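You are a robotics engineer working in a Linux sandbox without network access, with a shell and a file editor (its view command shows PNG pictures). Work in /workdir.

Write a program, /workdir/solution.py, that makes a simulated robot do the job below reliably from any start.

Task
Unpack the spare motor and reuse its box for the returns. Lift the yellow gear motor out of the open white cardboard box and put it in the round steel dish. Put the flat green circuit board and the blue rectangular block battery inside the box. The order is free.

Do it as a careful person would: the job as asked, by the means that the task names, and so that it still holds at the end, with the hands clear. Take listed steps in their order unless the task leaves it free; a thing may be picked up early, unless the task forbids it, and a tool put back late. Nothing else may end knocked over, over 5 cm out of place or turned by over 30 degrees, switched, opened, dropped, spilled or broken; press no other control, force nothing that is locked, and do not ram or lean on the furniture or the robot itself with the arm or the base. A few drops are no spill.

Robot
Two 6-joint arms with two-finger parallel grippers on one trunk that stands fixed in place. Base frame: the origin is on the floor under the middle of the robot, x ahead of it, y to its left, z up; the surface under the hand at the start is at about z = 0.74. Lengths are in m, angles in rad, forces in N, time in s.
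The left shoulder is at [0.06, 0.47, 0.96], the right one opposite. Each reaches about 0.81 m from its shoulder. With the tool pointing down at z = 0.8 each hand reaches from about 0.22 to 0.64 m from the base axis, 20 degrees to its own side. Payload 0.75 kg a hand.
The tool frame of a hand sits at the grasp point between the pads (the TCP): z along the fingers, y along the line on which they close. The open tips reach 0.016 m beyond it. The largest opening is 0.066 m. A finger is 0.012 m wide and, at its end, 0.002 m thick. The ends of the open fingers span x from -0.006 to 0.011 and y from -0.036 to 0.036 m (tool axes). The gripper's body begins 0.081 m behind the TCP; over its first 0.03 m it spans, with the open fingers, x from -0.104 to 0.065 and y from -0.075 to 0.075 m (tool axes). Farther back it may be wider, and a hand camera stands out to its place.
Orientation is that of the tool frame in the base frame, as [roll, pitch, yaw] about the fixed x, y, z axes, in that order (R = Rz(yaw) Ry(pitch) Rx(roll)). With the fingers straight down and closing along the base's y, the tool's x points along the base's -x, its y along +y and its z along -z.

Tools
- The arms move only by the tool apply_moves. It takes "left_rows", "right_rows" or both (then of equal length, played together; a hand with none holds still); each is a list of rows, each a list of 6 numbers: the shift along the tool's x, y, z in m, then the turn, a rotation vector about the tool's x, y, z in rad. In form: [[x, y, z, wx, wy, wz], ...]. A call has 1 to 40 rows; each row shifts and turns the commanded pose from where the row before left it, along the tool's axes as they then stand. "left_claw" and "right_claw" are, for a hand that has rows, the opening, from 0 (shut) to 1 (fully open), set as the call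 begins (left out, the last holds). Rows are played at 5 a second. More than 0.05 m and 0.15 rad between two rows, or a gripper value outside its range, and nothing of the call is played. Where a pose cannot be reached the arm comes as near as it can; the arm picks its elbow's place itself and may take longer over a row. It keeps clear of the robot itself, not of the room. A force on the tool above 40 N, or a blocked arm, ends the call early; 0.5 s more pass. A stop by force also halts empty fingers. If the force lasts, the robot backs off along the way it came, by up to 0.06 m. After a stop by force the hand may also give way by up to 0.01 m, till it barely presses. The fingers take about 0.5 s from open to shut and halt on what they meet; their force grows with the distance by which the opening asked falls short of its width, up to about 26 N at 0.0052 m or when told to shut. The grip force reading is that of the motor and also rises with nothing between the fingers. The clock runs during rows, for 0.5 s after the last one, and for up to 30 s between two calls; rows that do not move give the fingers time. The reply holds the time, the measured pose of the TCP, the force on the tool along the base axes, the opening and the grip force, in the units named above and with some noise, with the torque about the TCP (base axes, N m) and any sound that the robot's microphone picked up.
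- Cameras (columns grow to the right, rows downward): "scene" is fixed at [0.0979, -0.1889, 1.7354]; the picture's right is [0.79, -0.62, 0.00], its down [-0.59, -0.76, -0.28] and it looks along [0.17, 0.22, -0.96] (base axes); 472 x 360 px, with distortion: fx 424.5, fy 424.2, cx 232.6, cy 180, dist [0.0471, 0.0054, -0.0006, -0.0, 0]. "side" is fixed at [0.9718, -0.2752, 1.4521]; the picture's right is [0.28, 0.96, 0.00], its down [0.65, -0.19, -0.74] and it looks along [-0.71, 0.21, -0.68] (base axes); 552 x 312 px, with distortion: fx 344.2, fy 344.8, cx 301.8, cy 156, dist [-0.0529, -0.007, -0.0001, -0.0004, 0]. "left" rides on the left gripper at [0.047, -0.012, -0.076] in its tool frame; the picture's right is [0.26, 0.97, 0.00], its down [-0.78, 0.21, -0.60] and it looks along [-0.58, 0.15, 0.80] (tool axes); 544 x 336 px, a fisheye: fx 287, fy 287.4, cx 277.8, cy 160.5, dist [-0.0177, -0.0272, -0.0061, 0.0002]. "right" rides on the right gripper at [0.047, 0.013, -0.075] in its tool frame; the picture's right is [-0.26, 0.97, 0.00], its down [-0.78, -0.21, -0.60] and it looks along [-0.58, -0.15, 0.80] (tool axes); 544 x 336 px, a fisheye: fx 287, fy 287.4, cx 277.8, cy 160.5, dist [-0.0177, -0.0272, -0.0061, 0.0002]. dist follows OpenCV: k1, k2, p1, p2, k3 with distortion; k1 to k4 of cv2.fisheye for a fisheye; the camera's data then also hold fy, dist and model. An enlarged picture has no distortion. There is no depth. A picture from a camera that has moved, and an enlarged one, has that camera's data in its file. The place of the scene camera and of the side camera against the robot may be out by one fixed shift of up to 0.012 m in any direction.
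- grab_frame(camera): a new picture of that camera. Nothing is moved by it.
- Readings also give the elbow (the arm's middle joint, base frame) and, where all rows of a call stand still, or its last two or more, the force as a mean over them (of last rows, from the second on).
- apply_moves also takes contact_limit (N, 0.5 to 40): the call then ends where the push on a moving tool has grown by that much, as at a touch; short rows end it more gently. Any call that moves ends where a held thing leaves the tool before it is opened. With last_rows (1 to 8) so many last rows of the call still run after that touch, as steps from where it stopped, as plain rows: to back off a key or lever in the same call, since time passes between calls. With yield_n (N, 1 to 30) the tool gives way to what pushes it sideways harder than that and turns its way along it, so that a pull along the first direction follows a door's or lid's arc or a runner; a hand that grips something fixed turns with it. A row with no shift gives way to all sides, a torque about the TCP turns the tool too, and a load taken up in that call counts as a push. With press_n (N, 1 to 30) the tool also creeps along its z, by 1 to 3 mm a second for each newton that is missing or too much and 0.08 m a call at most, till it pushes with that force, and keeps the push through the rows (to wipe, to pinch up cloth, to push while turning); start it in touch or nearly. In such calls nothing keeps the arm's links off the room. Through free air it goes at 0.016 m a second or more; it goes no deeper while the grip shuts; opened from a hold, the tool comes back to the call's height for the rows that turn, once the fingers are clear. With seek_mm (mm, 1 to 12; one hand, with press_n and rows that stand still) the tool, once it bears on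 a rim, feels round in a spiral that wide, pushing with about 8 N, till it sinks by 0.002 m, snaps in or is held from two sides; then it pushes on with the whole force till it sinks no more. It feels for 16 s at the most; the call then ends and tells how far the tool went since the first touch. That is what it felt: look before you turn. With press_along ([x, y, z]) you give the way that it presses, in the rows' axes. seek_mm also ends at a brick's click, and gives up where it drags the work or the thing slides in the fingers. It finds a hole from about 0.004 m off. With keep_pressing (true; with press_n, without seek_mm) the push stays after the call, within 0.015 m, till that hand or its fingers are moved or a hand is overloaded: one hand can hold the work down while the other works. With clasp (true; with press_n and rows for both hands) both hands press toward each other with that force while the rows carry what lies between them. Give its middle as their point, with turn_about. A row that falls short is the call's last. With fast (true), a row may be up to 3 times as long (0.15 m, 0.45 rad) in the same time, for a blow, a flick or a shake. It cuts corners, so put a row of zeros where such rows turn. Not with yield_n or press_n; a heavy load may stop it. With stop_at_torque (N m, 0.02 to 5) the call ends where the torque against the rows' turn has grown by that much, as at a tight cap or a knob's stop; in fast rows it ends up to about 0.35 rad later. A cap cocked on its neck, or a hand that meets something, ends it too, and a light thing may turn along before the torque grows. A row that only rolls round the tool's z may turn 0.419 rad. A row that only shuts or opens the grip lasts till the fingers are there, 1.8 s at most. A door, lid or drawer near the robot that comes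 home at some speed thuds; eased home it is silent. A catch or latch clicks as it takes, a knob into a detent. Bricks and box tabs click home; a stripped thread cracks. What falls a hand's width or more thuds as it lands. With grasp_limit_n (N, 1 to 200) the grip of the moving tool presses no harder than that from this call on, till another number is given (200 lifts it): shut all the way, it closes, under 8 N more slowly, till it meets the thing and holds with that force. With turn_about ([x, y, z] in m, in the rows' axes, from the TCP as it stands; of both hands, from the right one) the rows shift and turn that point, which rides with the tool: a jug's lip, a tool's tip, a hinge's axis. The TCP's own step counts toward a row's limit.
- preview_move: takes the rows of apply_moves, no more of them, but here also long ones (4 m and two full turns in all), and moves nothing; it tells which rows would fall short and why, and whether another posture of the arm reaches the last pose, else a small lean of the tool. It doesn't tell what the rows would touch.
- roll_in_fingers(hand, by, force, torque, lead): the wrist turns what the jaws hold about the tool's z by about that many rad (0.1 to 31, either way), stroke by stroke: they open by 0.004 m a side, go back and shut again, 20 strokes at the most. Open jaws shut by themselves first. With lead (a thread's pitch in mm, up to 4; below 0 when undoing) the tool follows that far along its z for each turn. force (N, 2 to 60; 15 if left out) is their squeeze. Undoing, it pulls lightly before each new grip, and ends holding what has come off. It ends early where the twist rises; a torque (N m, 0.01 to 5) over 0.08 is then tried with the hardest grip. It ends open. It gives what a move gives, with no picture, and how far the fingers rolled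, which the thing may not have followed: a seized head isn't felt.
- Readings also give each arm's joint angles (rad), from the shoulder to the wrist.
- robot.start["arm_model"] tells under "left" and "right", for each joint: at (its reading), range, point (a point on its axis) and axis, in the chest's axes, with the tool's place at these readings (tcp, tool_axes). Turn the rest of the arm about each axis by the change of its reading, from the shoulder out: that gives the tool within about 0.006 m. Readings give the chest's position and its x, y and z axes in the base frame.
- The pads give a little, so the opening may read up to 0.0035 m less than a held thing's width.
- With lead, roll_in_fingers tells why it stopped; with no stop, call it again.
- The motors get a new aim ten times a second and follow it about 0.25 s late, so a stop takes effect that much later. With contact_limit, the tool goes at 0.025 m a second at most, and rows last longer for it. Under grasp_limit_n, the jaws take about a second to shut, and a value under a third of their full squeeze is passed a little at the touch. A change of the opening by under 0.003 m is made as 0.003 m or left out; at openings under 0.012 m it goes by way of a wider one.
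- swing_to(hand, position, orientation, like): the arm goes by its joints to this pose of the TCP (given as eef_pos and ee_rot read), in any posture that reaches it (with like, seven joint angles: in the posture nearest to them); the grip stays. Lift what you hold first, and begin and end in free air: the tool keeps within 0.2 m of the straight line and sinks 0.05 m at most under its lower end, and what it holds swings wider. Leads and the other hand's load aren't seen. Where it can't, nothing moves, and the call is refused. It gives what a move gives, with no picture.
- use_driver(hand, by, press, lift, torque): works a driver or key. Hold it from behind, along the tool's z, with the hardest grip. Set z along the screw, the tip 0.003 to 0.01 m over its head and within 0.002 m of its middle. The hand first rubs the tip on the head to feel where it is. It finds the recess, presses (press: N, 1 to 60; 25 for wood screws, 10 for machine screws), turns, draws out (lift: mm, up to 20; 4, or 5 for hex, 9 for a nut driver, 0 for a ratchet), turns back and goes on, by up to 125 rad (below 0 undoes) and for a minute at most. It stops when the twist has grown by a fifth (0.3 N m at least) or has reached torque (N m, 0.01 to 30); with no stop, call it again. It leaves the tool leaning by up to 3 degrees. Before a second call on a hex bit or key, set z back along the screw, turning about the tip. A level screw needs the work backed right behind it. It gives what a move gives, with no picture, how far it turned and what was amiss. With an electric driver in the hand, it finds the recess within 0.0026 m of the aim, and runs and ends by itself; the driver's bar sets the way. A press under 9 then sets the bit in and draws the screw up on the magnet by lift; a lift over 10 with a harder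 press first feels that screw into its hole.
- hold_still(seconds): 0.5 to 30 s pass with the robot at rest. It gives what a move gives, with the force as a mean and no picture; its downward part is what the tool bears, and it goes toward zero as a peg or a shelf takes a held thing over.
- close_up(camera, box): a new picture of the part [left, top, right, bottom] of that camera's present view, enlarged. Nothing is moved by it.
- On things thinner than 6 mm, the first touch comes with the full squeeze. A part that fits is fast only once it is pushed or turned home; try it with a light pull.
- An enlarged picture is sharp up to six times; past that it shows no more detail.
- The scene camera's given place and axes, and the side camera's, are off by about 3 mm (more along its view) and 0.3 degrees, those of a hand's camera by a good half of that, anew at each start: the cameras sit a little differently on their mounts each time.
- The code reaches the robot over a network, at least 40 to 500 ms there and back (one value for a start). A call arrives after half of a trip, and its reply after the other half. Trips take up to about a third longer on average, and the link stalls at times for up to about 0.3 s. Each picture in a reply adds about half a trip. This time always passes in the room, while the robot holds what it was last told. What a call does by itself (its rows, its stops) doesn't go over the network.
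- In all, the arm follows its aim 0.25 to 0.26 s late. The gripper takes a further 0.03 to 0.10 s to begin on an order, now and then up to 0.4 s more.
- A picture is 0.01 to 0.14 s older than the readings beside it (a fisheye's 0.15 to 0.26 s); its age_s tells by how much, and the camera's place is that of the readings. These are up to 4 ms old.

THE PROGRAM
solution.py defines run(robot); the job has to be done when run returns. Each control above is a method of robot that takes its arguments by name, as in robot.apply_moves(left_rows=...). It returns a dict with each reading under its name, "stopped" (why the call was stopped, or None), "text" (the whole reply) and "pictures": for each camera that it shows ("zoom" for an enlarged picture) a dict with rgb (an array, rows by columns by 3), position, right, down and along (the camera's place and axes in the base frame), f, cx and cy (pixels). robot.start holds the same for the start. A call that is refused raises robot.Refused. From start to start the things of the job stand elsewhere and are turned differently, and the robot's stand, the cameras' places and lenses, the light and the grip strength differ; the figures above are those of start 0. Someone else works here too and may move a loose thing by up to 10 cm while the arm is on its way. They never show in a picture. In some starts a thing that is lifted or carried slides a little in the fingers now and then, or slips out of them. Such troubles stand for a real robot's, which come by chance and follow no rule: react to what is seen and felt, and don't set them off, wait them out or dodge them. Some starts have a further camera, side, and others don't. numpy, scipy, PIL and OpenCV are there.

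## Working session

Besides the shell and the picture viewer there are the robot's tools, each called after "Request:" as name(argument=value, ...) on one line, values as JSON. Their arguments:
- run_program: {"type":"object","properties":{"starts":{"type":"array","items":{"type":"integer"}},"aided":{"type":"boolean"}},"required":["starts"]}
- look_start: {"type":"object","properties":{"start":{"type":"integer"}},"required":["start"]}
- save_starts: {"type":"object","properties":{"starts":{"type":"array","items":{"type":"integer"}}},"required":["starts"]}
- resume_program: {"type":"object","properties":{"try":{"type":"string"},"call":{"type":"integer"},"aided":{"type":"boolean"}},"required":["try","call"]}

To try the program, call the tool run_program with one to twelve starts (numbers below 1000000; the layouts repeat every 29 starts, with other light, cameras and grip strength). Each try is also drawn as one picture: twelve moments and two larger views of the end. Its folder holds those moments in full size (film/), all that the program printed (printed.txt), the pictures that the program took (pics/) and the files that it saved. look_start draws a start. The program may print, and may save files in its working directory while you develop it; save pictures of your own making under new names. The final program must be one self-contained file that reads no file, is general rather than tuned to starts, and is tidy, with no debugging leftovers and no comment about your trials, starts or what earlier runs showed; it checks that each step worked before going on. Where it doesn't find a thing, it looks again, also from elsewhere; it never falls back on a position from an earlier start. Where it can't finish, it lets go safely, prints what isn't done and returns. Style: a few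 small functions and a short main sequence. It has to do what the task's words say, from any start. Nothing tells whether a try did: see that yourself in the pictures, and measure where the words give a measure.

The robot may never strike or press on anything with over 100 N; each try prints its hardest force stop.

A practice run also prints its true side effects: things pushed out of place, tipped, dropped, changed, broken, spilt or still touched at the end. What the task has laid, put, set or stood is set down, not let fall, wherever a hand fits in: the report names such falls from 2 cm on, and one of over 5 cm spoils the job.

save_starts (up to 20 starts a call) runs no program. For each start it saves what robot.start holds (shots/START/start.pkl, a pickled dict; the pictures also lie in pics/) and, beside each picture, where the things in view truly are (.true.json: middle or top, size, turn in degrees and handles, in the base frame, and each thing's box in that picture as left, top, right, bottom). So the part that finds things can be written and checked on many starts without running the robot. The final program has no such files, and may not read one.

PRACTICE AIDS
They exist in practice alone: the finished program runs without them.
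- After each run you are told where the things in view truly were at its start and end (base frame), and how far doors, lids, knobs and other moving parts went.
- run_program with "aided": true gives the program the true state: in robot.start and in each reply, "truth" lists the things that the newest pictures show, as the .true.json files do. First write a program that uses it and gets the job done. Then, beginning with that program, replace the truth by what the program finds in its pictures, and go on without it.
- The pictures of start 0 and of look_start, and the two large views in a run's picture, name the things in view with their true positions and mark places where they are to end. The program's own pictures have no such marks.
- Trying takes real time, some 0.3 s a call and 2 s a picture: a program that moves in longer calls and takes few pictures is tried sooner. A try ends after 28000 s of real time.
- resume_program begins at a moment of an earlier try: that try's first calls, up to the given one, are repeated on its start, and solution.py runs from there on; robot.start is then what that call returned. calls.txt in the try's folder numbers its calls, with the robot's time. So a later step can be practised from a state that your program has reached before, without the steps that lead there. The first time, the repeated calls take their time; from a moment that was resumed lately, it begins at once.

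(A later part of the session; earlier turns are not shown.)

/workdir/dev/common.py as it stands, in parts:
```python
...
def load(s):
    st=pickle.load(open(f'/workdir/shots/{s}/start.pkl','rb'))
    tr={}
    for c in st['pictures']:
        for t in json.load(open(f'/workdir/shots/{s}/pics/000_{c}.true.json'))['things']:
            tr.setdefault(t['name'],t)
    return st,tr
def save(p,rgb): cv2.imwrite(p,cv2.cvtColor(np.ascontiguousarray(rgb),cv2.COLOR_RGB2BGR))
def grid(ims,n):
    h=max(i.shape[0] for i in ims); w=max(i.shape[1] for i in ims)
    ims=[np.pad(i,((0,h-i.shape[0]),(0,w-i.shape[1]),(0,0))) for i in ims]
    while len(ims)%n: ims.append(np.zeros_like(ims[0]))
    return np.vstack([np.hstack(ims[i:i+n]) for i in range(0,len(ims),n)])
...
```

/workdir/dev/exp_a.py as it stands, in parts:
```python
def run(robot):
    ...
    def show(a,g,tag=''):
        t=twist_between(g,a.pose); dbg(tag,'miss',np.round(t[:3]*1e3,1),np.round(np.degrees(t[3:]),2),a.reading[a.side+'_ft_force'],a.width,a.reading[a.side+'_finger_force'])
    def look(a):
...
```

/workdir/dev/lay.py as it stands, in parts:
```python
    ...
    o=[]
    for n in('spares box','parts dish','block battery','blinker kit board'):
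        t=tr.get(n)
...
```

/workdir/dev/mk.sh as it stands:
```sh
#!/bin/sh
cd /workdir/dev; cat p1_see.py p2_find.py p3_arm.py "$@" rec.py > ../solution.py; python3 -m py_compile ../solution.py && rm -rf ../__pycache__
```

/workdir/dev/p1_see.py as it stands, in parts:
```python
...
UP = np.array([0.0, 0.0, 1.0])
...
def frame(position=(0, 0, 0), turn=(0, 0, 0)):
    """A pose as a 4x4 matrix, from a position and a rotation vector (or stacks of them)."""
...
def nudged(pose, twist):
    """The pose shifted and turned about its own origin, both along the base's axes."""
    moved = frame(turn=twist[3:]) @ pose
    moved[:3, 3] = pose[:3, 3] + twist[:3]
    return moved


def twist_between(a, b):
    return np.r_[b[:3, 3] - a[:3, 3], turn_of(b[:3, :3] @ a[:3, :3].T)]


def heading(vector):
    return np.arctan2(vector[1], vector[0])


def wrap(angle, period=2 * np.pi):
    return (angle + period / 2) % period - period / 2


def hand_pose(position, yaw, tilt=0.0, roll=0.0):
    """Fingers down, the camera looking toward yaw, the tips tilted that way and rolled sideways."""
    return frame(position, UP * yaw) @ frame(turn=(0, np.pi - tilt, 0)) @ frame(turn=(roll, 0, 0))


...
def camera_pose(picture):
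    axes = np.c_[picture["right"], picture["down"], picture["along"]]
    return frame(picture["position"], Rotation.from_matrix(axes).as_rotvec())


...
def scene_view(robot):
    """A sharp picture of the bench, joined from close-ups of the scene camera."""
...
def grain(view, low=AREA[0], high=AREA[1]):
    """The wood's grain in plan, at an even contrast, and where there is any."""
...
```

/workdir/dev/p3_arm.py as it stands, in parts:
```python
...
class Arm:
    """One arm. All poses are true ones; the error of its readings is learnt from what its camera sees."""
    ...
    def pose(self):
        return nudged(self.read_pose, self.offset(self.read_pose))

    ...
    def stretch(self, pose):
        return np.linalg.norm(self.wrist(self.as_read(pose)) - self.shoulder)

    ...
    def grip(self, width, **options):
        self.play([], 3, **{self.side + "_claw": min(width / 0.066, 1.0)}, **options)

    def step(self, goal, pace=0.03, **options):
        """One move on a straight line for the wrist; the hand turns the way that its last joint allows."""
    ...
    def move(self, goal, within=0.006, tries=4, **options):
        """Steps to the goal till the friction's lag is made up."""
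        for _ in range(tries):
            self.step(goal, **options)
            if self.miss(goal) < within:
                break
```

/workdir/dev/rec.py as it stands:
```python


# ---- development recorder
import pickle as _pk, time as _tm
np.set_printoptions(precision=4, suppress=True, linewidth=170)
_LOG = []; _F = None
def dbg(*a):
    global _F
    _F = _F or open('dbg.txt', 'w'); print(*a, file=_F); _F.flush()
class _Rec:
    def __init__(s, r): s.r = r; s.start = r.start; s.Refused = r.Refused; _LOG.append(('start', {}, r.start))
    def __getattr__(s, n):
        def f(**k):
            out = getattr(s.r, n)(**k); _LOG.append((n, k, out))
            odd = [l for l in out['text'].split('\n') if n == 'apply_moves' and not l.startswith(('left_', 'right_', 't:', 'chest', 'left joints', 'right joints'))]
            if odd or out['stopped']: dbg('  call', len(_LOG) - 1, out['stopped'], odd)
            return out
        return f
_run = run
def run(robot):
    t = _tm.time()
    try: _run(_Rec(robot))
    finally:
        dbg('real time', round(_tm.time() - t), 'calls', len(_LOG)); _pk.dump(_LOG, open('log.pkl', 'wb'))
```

View /workdir/dev/h.png

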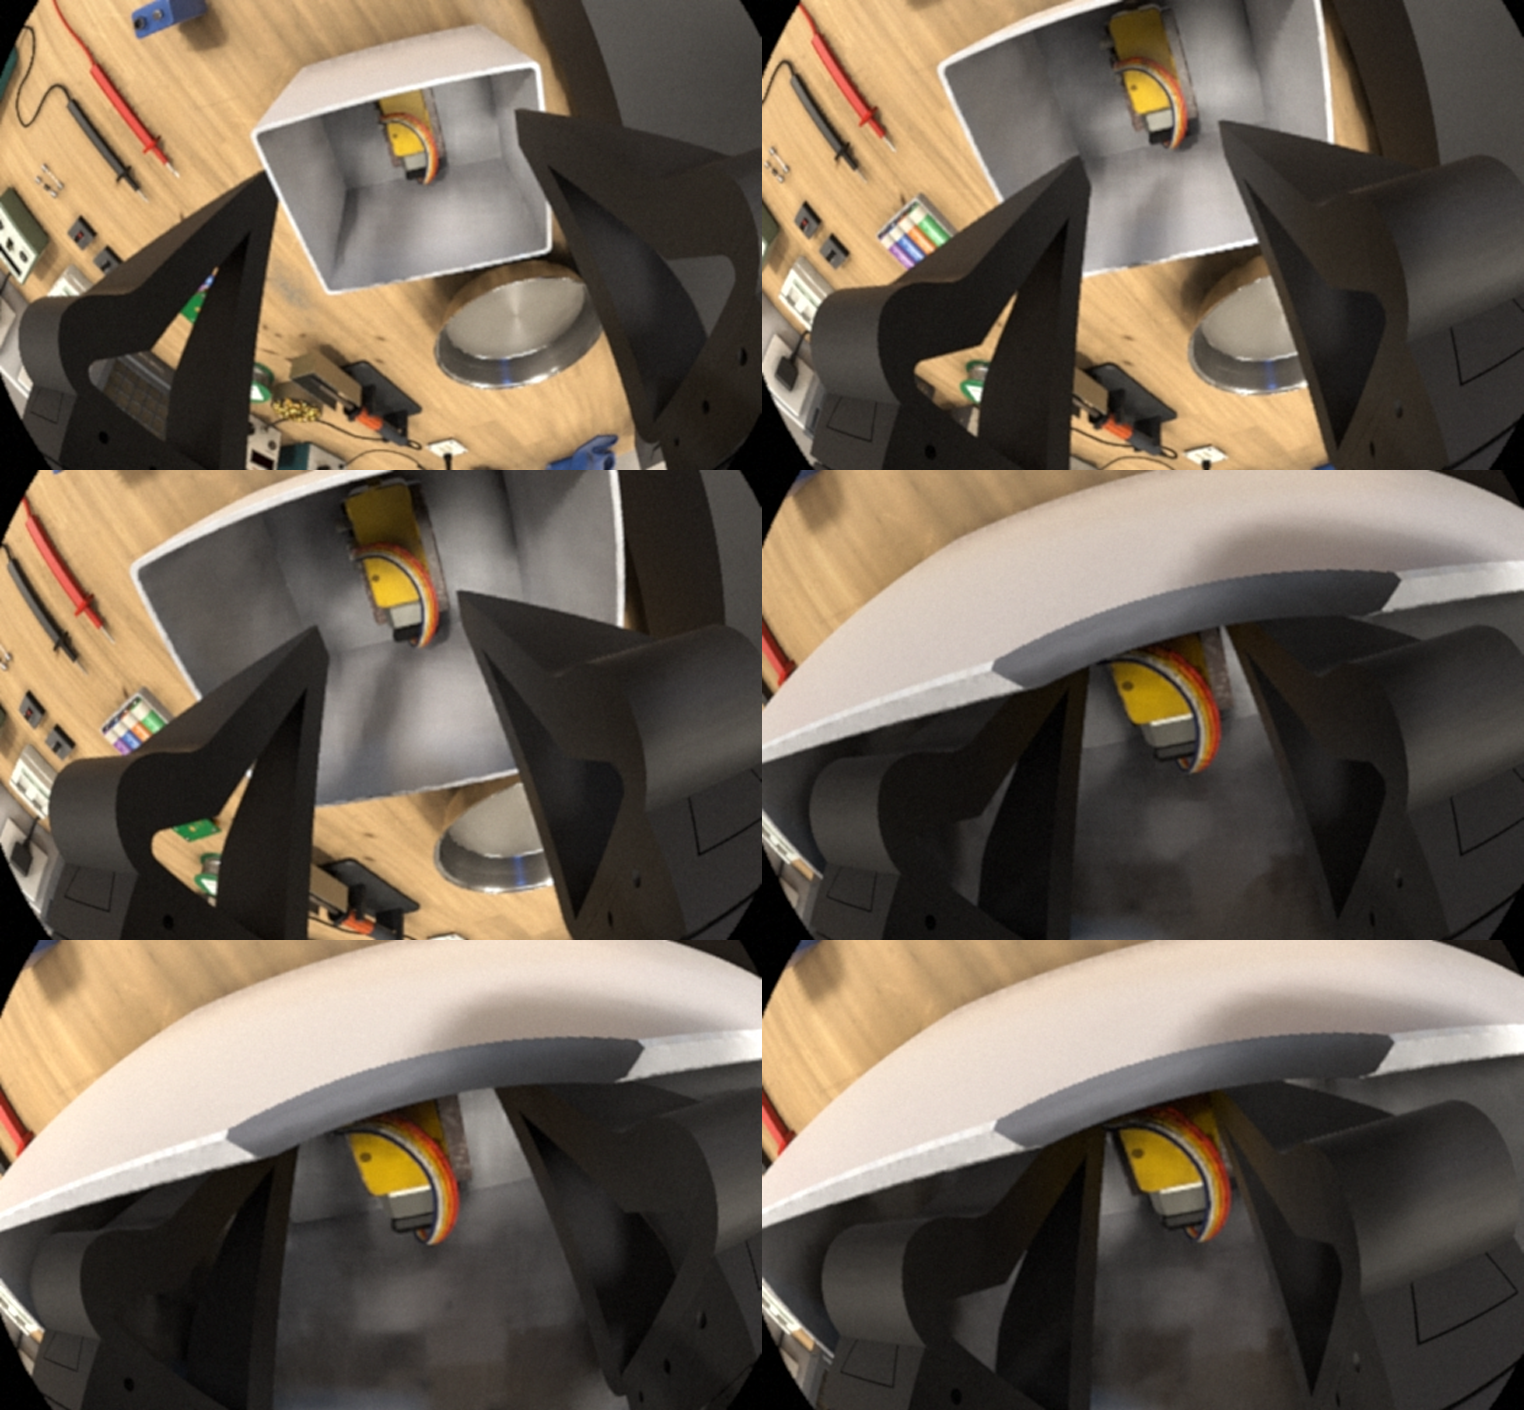

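```bash
cd /workdir/dev; cat > exp_b.py <<'E'


def run(robot):
    arms=[Arm(robot,s) for s in ('left','right')]
    tr={t['name']:t for t in robot.start['truth']}
    for a in arms: a.move(hand_pose((.25,a.shoulder[1],1.08),0),tries=1)
    scene=scene_view(robot); table=grain(scene)[0]
    def show(a,g,tag=''):
        t=twist_between(g,a.pose); dbg(len(_LOG)-1,tag,'miss',np.round(t[:3]*1e3,1),np.round(np.degrees(t[3:]),1),a.reading[a.side+'_ft_force'],a.width,a.reading[a.side+'_finger_force'])
    def truth(n):
        r=robot.grab_frame(camera='scene'); d={t['name']:t for t in r['truth']}
        if n not in d: d={t['name']:t for t in robot.grab_frame(camera=a.side)['truth']}
        t=d[n]; dbg('  TRUTH',n,t['centre'],t['yaw'],t['tilt'],t['foot_top_z']); return np.array(t['centre'])+a.errors[8:11]*[1,1,0],np.radians(t['yaw'])
    def look(a):
        p=a.pose; n=a.looks; v=a.look(table); t=twist_between(p,a.pose)
        dbg('look',len(_LOG)-1,a.looks>n,np.round(t[:3]*1e3,1),np.round(np.degrees(t[3:]),2),'shift',a.errors[8:11]*1e3); return v
    def tilted(p,yaw,drop=0):
        for tilt in np.arange(0,.9,.02):
            g=hand_pose((0,0,0),yaw,tilt); g[:3,3]=p-g[:3,:3]@(.009,0,.016)
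            if a.stretch(g)<.595: break
        dbg('tilt',np.degrees(tilt)); return g
    def lower(g,hs=(.03,.02,.012,.006,0)):
        for h in hs:
            q=nudged(g,np.r_[0,0,h,0,0,0]); a.step(q,pace=.01); show(a,q,h)
    a=arms[0]
    for yaw in (.6,-.7,-2.0):
        a.move(hand_pose((.33,.2,.95),yaw),tries=1); look(a)
    c,byaw=truth('blinker kit board'); out=heading(c-a.shoulder)
    a.grip(.044)
    g=tilted(np.r_[c[:2],.7496],out)
    a.move(nudged(g,np.r_[0,0,.12,0,0,0])); look(a); a.move(nudged(g,np.r_[0,0,.05,0,0,0])); look(a)
    lower(g,(.03,.02,.012,.006,.002))
    def press(rows,n=6):
        a.reading=robot.apply_moves(left_rows=rows,press_n=n,press_along=(a.pose[:3,:3].T@-UP).tolist()); dbg(a.reading['text'][:200].replace('\n',' | ')); show(a,g,'press')
    press([[0.]*6]*8); truth('blinker kit board')
    # twist about the vertical through the tips, by 25 degrees each
    for k in range(2):
        p=a.pose; sign=-np.sign(wrap(byaw-out,np.pi))
        dbg('sign',sign,np.degrees(wrap(byaw-out,np.pi)))
        w=(p[:3,:3].T@UP*sign*np.radians(15)/5).tolist()
        a.reading=robot.apply_moves(left_rows=[[0,0,0]+w]*5,press_n=6,press_along=(p[:3,:3].T@-UP).tolist(),turn_about=[.009,0,.016]); dbg(a.reading['text'][:200].replace('\n',' | ')); show(a,g,'twist'); truth('blinker kit board')
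    p=a.pose; d=(p[:3,:3].T@np.r_[-np.cos(out),-np.sin(out),0]*.005).tolist()
    press([d+[0,0,0]]*5); truth('blinker kit board'); look(a)
    a.move(nudged(a.pose,np.r_[0,0,.06,0,0,0])); truth('blinker kit board')
E
./mk.sh exp_b.py
```

```text
(no output)
```

Request:
run_program(starts=[1], aided=true)

```text
start 1: the program crashed; ended at 29 s after 29 calls; force stops 1, the hardest at 40 N; side effects: none; picture: runs/007_start1/film.png
truly, at the start (base frame, m): gear motor middle [0.373, 0.009, 0.766], turned 19.0 degrees; parts dish top [0.342, 0.34, 0.754], turned -94.0 degrees; blinker kit board middle [0.618, 0.055, 0.746], turned 28.0 degrees; spares box middle [0.37, 0.01, 0.788], turned 19.0 degrees; block battery middle [0.387, -0.262, 0.764], turned -138.0 degrees; soldering iron middle [0.506, 0.236, 0.78], turned -90.0 degrees; steel parts dish middle [0.342, 0.34, 0.761], turned -94.0 degrees; iron stand middle [0.505, 0.222, 0.763], turned -90.0 degrees; foam pad middle [0.37, 0.01, 0.748], turned 19.0 degrees; tin of brass wool middle [0.59, 0.215, 0.755], turned -90.0 degrees; iron cord middle [0.583, 0.325, 0.751]; reel of solder middle [0.607, 0.15, 0.755], turned 150.0 degrees; green rechargeable cell middle [0.496, 0.0, 0.748], turned -90.0 degrees; orange rechargeable cell middle [0.511, 0.0, 0.748], turned -90.0 degrees; blue rechargeable cell middle [0.526, 0.0, 0.748], turned -90.0 degrees; cell tray middle [0.52, 0.0, 0.744], turned -90.0 degrees
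truly, at the end (base frame, m): gear motor middle [0.373, 0.009, 0.766], turned 19.0 degrees; parts dish top [0.342, 0.34, 0.754], turned -94.0 degrees; blinker kit board middle [0.618, 0.055, 0.746], turned 28.0 degrees; spares box middle [0.37, 0.01, 0.788], turned 19.0 degrees; block battery middle [0.387, -0.262, 0.764], turned -138.0 degrees; clogged carbon filter middle [0.723, 0.09, 0.829], turned -90.0 degrees; reel of solder middle [0.607, 0.15, 0.755], turned 150.0 degrees; purple rechargeable cell middle [0.541, 0.0, 0.748], turned -90.0 degrees; unmarked spare chip middle [0.625, -0.045, 0.75], turned -90.0 degrees; fan power key middle [0.71, 0.132, 0.755], slid to -0.0 (shut 0.0, open 0.002); fume fan middle [0.75, 0.09, 0.816], turned -90.0 degrees; chip carrier foam middle [0.625, -0.045, 0.744], turned -90.0 degrees; blue rechargeable cell middle [0.526, 0.0, 0.748], turned -90.0 degrees; cell tray middle [0.52, 0.0, 0.744], turned -90.0 degrees; orange rechargeable cell middle [0.511, 0.0, 0.748], turned -90.0 degrees; green rechargeable cell middle [0.496, 0.0, 0.748], turned -90.0 degrees
truly, parts that move: switch plunger slides from 0 (shut) to 2 (open) mm: -0 at the start, -0 to -0 on the way, -0 at the end; motor axle turns from 0 (shut) to 360 (open) degrees: -0 at the start, -0 to -0 on the way, -0 at the end; fan power key slides from 0 (shut) to 2 (open) mm: -0 at the start, -0 to -0 on the way, -0 at the end
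Traceback (most recent call last):
  File "solution.py", line 582, in run
    try: _run(_Rec(robot))
         ~~~~^^^^^^^^^^^^^
  File "solution.py", line 548, in run
    lower(g,(.03,.02,.012,.006,.002))
    ~~~~~^^^^^^^^^^^^^^^^^^^^^^^^^^^^
  File "solution.py", line 540, in lower
    q=nudged(g,np.r_[0,0,h,0,0,0]); a.step(q,pace=.01); show(a,q,h)
                                    ~~~~~~^^^^^^^^^^^^
  File "solution.py", line 505, in step
    self.play(poses, **options)
    ~~~~~~~~~^^^^^^^^^^^^^^^^^^
  File "solution.py", line 486, in play
    raise Stopped(self.reading["stopped"])
<run_path>.Stopped: stopped in row 2 (left hand): the force on the tool passed its limit at 40 N (the readings are from after the stop); the commanded pose is now the measured one
```

```bash
cd /workdir/runs/007_start1; cat dbg.txt; ls film
```

```text
look 15 True [-10.1  10.5   4.4] [ 1.01 -0.68 -3.55] shift [-6.6278  8.3527  0.4765]
look 17 True [-2.2 -4.  -6.6] [-0.31  0.23  1.78] shift [-12.3841   9.6497   2.7626]
look 19 True [ 3.3 -0.5  0.6] [ 0.26 -0.1   0.33] shift [-8.2035 10.6205  3.1705]
  TRUTH blinker kit board [0.618, 0.055, 0.746] 28.0 0 [0.74, 0.752]
tilt 29.79380534680281
look 23 True [ 0.  -0.4  6.4] [ 0.23 -0.78 -1.6 ] shift [-5.3116 13.4706  1.5056]
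look 28 True [-0.2  1.4 -7.9] [0.27 0.14 0.02] shift [-4.7717 14.0024  4.0212]
  call 29 stopped in row 2 (left hand): the force on the tool passed its limit at 40 N (the readings are from after the stop); the commanded pose is now the measured one ['stops so far: 1, the hardest at 40 N', 'stopped in row 2 (left hand): the force on the tool passed its limit at 40 N (the readings are from after the stop); the commanded pose is now the measured one']
real time 55 calls 30
00_0s.png
01_6s.png
02_6s.png
03_14s.png
04_14s.png
05_19s.png
06_19s.png
07_24s.png
08_24s.png
09_29s.png
10_29s.png
11_29s.png
```

View /workdir/runs/007_start1/film.png

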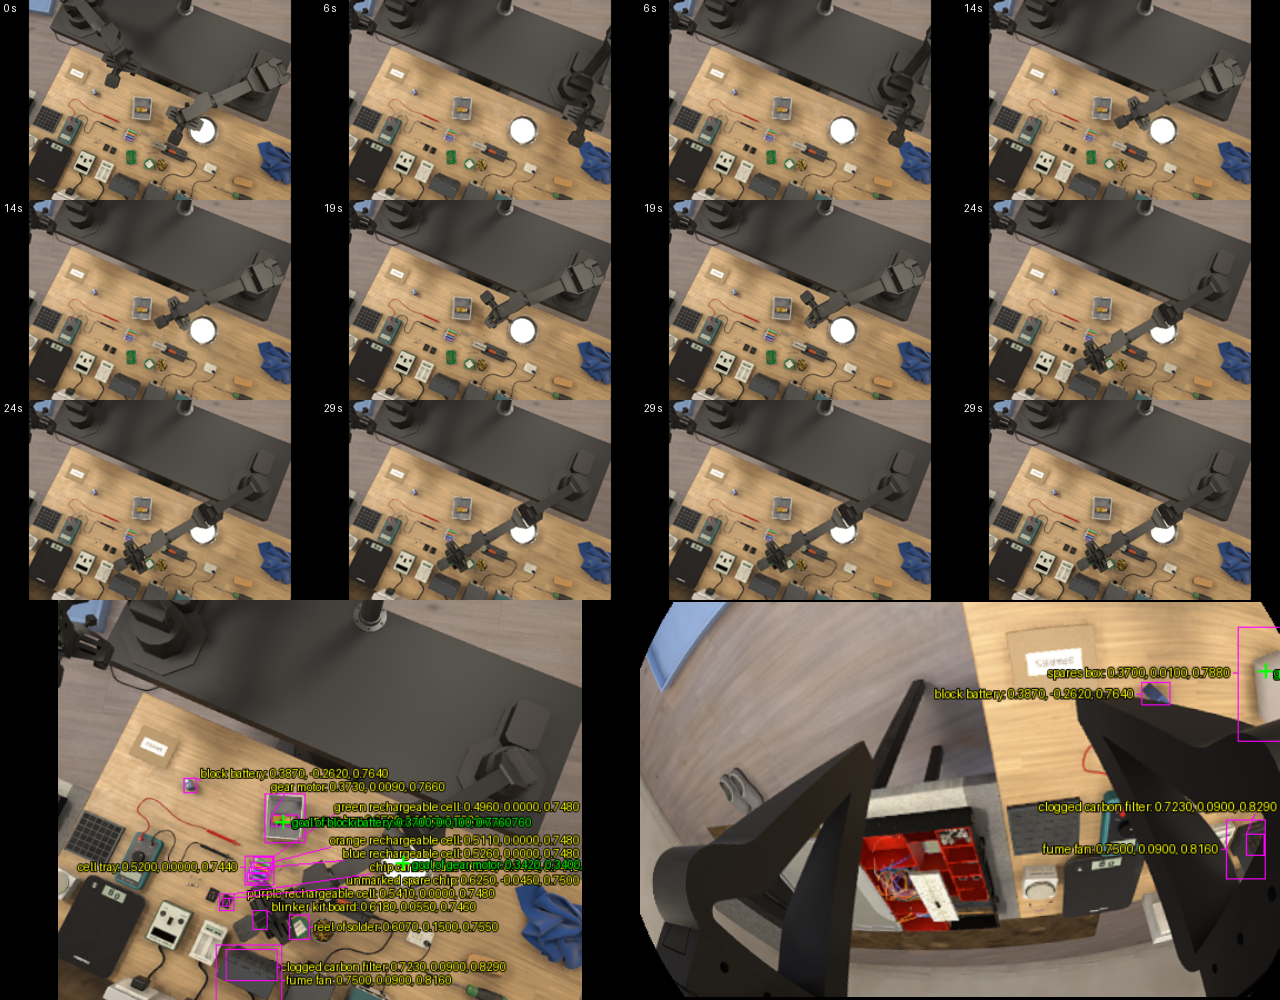

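```bash
cd /workdir/dev; cat > v1.py <<'E'
from common import *
L=pickle.load(open('../runs/007_start1/log.pkl','rb'))
for k in range(19,len(L)):
    r=L[k][2]; print(k,L[k][0],len(L[k][1].get('left_rows',[])),r.get('left_eef_pos'),r.get('left_ee_rot'),r.get('left_ft_force'),r.get('left_moment'),r.get('left_joint angles'))
print(L[-1][2]['text'])
ims=[L[k][2]['pictures']['left']['rgb'] for k in (15,17,19,23,28)]
ims.append(cv2.imread('../runs/007_start1/film/11_29s.png')[...,::-1])
save('h.png',grid([cv2.resize(i,None,fx=1.4,fy=1.4,interpolation=cv2.INTER_CUBIC) for i in ims],2))
st,tr=load(1)
for n,t in tr.items(): print(n,t.get('centre'),t.get('size'),t.get('yaw'),t.get('foot_top_z'))
E
python3 v1.py
```

```text
19 grab_frame 0 None None None None None
20 grab_frame 0 None None None None None
21 apply_moves 3 [0.3444, 0.1933, 0.9482] [-3.129, 0.012, 1.169] [-3.6, 2.9, -2.4] [0.16, 0.05, 0.02] [0.764, 0.187, 0.0, 1.71, 0.016, 1.253, -1.215]
22 apply_moves 15 [0.6228, 0.0624, 0.9011] [-3.11, 0.531, 2.529] [-14.8, 11.7, 0.6] [0.02, 0.18, -0.03] [0.618, 1.124, 0.0, 0.323, 0.03, 1.166, -0.007]
23 grab_frame 0 None None None None None
24 apply_moves 3 [0.6281, 0.0632, 0.828] [-3.105, 0.534, 2.569] [6.3, -4.6, 4.0] [0.14, 0.33, -0.06] [0.618, 1.152, 0.0, 0.511, 0.017, 0.944, 0.028]
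25 apply_moves 1 [0.6202, 0.0699, 0.796] [-3.103, 0.496, 2.571] [25.0, -18.4, -3.2] [0.24, 0.22, 0.0] [0.616, 1.155, 0.0, 0.6, 0.023, 0.89, 0.024]
26 apply_moves 1 [0.6205, 0.0697, 0.8037] [-3.103, 0.494, 2.571] [-5.3, 3.6, -8.2] [-0.17, -0.34, 0.03] [0.616, 1.148, 0.0, 0.586, 0.021, 0.913, 0.024]
27 apply_moves 1 [0.6253, 0.066, 0.8192] [-3.103, 0.52, 2.571] [17.4, -10.9, -5.9] [0.21, 0.17, -0.02] [0.616, 1.145, 0.0, 0.55, 0.021, 0.927, 0.024]
28 grab_frame 0 None None None None None
29 apply_moves 2 [0.6259, 0.0637, 0.823] [-3.101, 0.532, 2.566] [-25.5, 17.4, -1.1] [-0.29, -0.16, 0.01] [0.618, 1.14, 0.0, 0.552, 0.023, 0.918, 0.023]
t: 28.9
left_eef_pos: [0.6259, 0.0637, 0.823]
left_ee_rot: [-3.101, 0.532, 2.566]
left_ft_force: [-25.5, 17.4, -1.1]
left_moment: [-0.29, -0.16, 0.01]
left_grip_width: 0.0439
left_finger_force: 0.0
left_joint angles: [0.618, 1.14, 0.0, 0.552, 0.023, 0.918, 0.023]
left_elbow: [0.303, 0.2979, 1.0309]
right_eef_pos: [0.2489, -0.4721, 1.0788]
right_ee_rot: [3.119, -0.005, 3.136]
right_ft_force: [-0.5, -0.1, -0.1]
right_moment: [-0.04, 0.08, 0.01]
right_grip_width: 0.0661
right_finger_force: 0.1
right_joint angles: [-0.035, -0.557, 0.0, 2.019, 0.023, 1.686, -0.03]
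right_elbow: [-0.0481, -0.4662, 1.2459]
left joints allow a turn about the tool's z of: [2.967, -2.967]
chest position: [0.0001, -0.0001, 0.96]
chest axes: [[1.0, 0.0, 0.0], [0.0, 1.0, 0.0], [0.0, 0.0, 1.0]]
stops so far: 1, the hardest at 40 N
stopped in row 2 (left hand): the force on the tool passed its limit at 40 N (the readings are from after the stop); the commanded pose is now the measured one
gear motor [0.373, 0.009, 0.766] [0.029, 0.071, 0.024] 19.0 [0.754, 0.778]
parts dish None [0.094, 0.094] -94.0 None
blinker kit board [0.618, 0.055, 0.746] [0.07, 0.05, 0.012] 28.0 [0.74, 0.752]
spares box [0.37, 0.01, 0.788] [0.11, 0.09, 0.097] 19.0 [0.74, 0.837]
block battery [0.387, -0.262, 0.764] [0.026, 0.018, 0.048] -138.0 [0.74, 0.788]
soldering iron [0.506, 0.236, 0.78] [0.198, 0.022, 0.022] -90.0 [0.767, 0.793]
steel parts dish [0.342, 0.34, 0.761] [0.15, 0.146, 0.042] -94.0 [0.74, 0.782]
iron stand [0.505, 0.222, 0.763] [0.186, 0.06, 0.046] -90.0 [0.74, 0.786]
foam pad [0.37, 0.01, 0.748] [0.034, 0.058, 0.012] 19.0 [0.742, 0.754]
tin of brass wool [0.59, 0.215, 0.755] [0.062, 0.062, 0.03] -90.0 [0.74, 0.77]
iron cord [0.583, 0.325, 0.751] None None None
reel of solder [0.607, 0.15, 0.755] [0.054, 0.066, 0.031] 150.0 [0.74, 0.771]
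green rechargeable cell [0.496, 0.0, 0.748] [0.05, 0.014, 0.014] -90.0 [0.74, 0.757]
orange rechargeable cell [0.511, 0.0, 0.748] [0.05, 0.014, 0.014] -90.0 [0.74, 0.757]
blue rechargeable cell [0.526, 0.0, 0.748] [0.05, 0.014, 0.014] -90.0 [0.74, 0.757]
cell tray [0.52, 0.0, 0.744] [0.056, 0.064, 0.009] -90.0 [0.74, 0.749]
```

View /workdir/dev/h.png

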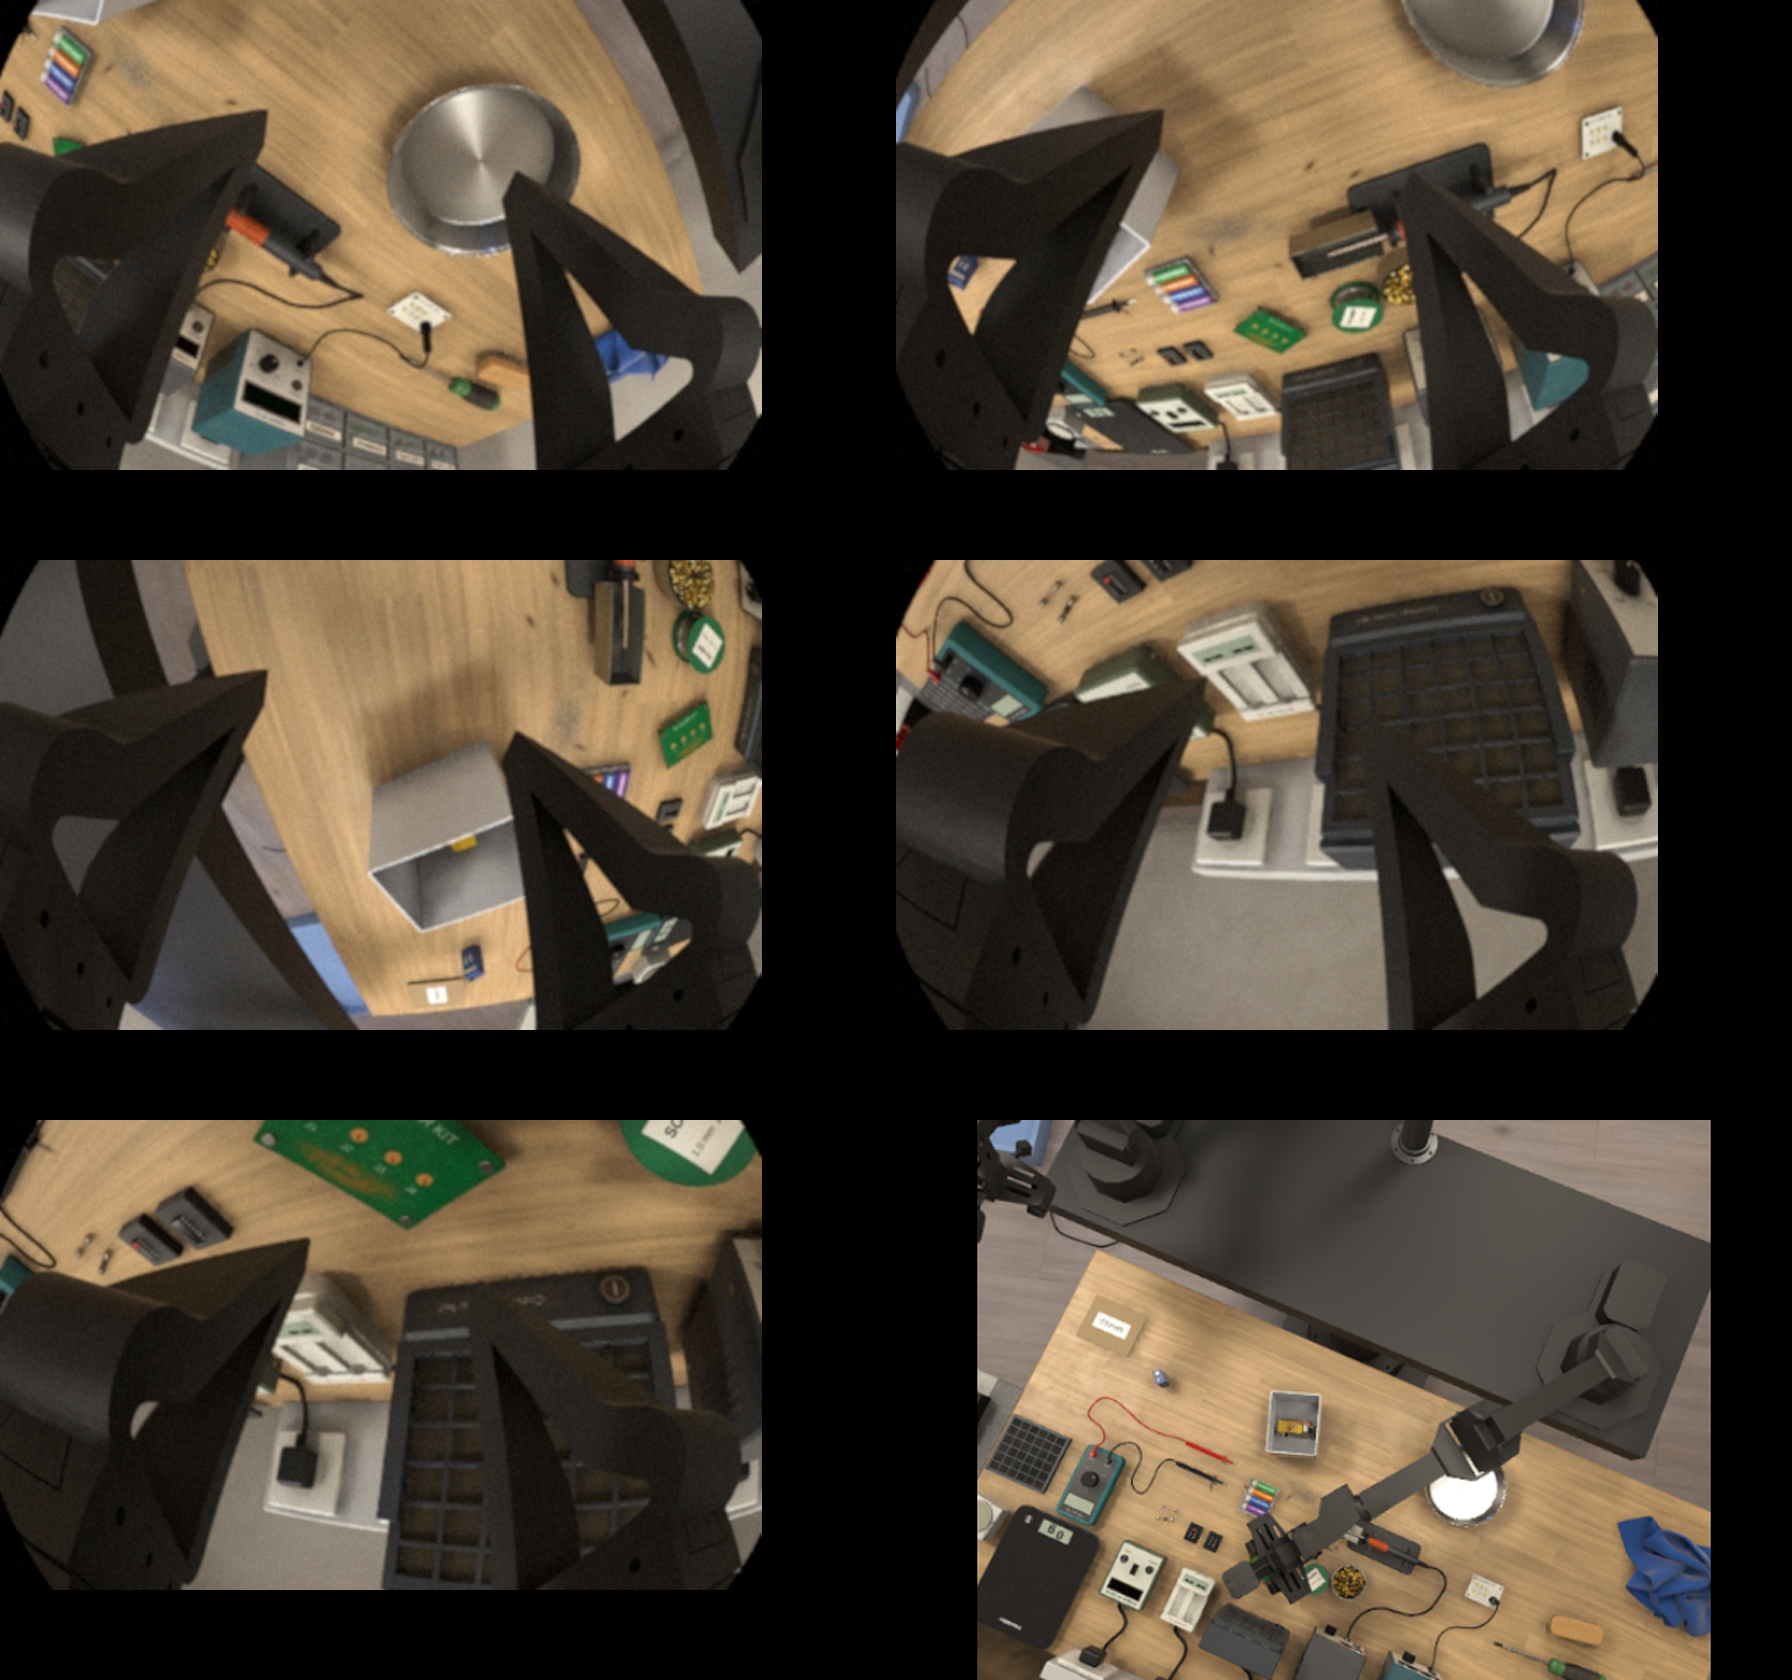

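```bash
cd /workdir/dev; cat kin.py | head -60; cat > v2.py <<'E'
exec(open('p1_see.py').read())
from common import *
for run,h in (('007_start1','left'),('006_start4','right')):
    L=pickle.load(open(f'../runs/{run}/log.pkl','rb')); last=None
    for k,(n,kw,r) in enumerate(L):
        if h+'_eef_pos' in r: last=frame(r[h+'_eef_pos'],Rotation.from_euler('xyz',r[h+'_ee_rot']).as_rotvec())
        if h in r.get('pictures',{}):
            p=r['pictures'][h]; m=np.linalg.inv(last)@camera_pose(p); print(run,k,n,m[:3,3]*1e3,p.get('age_s'),r.get('t'))
E
python3 v2.py; cat ../runs/007_start1/calls.txt | cut -c1-60
```

```text
from common import *
K=[0,1,3,4,5,6]
class Arm:
    def __init__(s,m):
        s.at=np.array(m['at'])[K]; s.pts=(np.array(m['point'])+[0,0,.96])[K]; s.ax=np.array(m['axis'],float)[K]
        s.ax/=np.linalg.norm(s.ax,axis=1)[:,None]
        s.tcp=np.array(m['tcp'])+[0,0,.96]; s.R=Rot.from_matrix(np.array(m['tool_axes']).T).as_matrix()
    def fk(s,q):
        pts,ax,tcp,Rt=s.pts.copy(),s.ax.copy(),s.tcp,s.R
        for i in range(6):
            R=cv2.Rodrigues(ax[i]*(q[i]-s.at[i]))[0]; c=pts[i].copy()
            pts[i+1:]=(pts[i+1:]-c)@R.T+c; ax[i+1:]=ax[i+1:]@R.T; tcp=R@(tcp-c)+c; Rt=R@Rt
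        return tcp,Rt,np.vstack([np.cross(ax,tcp-pts).T,ax.T]),pts
if __name__=='__main__':
  for s in (1,2):
    L=pickle.load(open(f'../runs/004_start{s}/log.pkl','rb')); st=load(s)[0]
    h='right'; a=Arm(st['arm_model'][h]); q0=a.at
    if s==1:
        _,_,_,pts=a.fk(np.zeros(6)); print(pts, a.fk(np.zeros(6))[:2])
    for e in L:
        if e[0]!='go' or e[1]!=h: continue
        r=e[4]; q=np.array(r[h+'_joint angles'])[K]; _,_,J,pts=a.fk(q)
        p=np.array(r[h+'_eef_pos']); R=Rot.from_euler('xyz',r[h+'_ee_rot'])
        dq=np.linalg.solve(J,np.r_[e[2]-p,(Rot.from_matrix(e[3])*R.inv()).as_rotvec()])
        tau=J.T@np.r_[r[h+'_ft_force'],r[h+'_moment']]
        print(' '.join('%5.2f'%v for v in q-q0),'| lag',' '.join('%5.1f'%v for v in dq*1e3),'| tau',' '.join('%5.2f'%v for v in tau)); q0=q
    print()
007_start1 0 start [ 47.7342 -12.6327 -75.479 ] 0.244 0.0
007_start1 15 grab_frame [ 47.8802 -12.9772 -75.2958] 0.228 None
007_start1 17 grab_frame [ 47.0514 -12.9054 -75.8032] 0.224 None
007_start1 19 grab_frame [ 46.8741 -12.9164 -75.5597] 0.243 None
007_start1 23 grab_frame [ 47.1171 -12.5723 -75.4376] 0.235 None
007_start1 28 grab_frame [ 46.367  -12.6308 -76.3584] 0.235 None
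006_start4 0 start [ 47.5103  11.9764 -75.6499] 0.221 0.0
006_start4 10 grab_frame [ 47.4298  12.6797 -75.4102] 0.218 None
006_start4 12 grab_frame [ 47.4652  12.2138 -75.4536] 0.208 None
006_start4 14 grab_frame [ 47.7696  12.8595 -75.4777] 0.218 None
006_start4 18 grab_frame [ 47.633   12.737  -75.2221] 0.197 None
006_start4 23 grab_frame [ 47.3816  12.4955 -75.3975] 0.219 None
006_start4 29 grab_frame [ 48.1639  12.3993 -74.9095] 0.212 None
006_start4 33 grab_frame [ 48.1246  12.6948 -74.9848] 0.212 None
006_start4 37 grab_frame [ 47.8021  12.3471 -75.2779] 0.193 None
006_start4 44 grab_frame [ 48.0952  12.3871 -75.4205] 0.216 None
006_start4 47 grab_frame [ 47.7278  12.5326 -75.6194] 0.207 None
1 2.6 s apply_moves
2 5.8 s apply_moves
3 5.9 s close_up
4 6.0 s close_up
5 6.1 s close_up
6 6.3 s close_up
7 6.4 s close_up
8 6.5 s close_up
9 6.6 s close_up
10 6.7 s close_up
11 6.8 s close_up
12 6.9 s close_up
13 7.0 s close_up
14 10.2 s apply_moves
15 10.2 s grab_frame
16 13.9 s apply_moves
17 13.9 s grab_frame
18 17.8 s apply_moves
19 17.8 s grab_frame
20 18.5 s grab_frame
21 19.9 s apply_moves
22 23.6 s apply_moves
23 23.6 s grab_frame
24 25.1 s apply_moves
25 25.9 s apply_moves
26 26.8 s apply_moves
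27 27.6 s apply_moves
28 27.6 s grab_frame
29 28.9 s apply_moves
```

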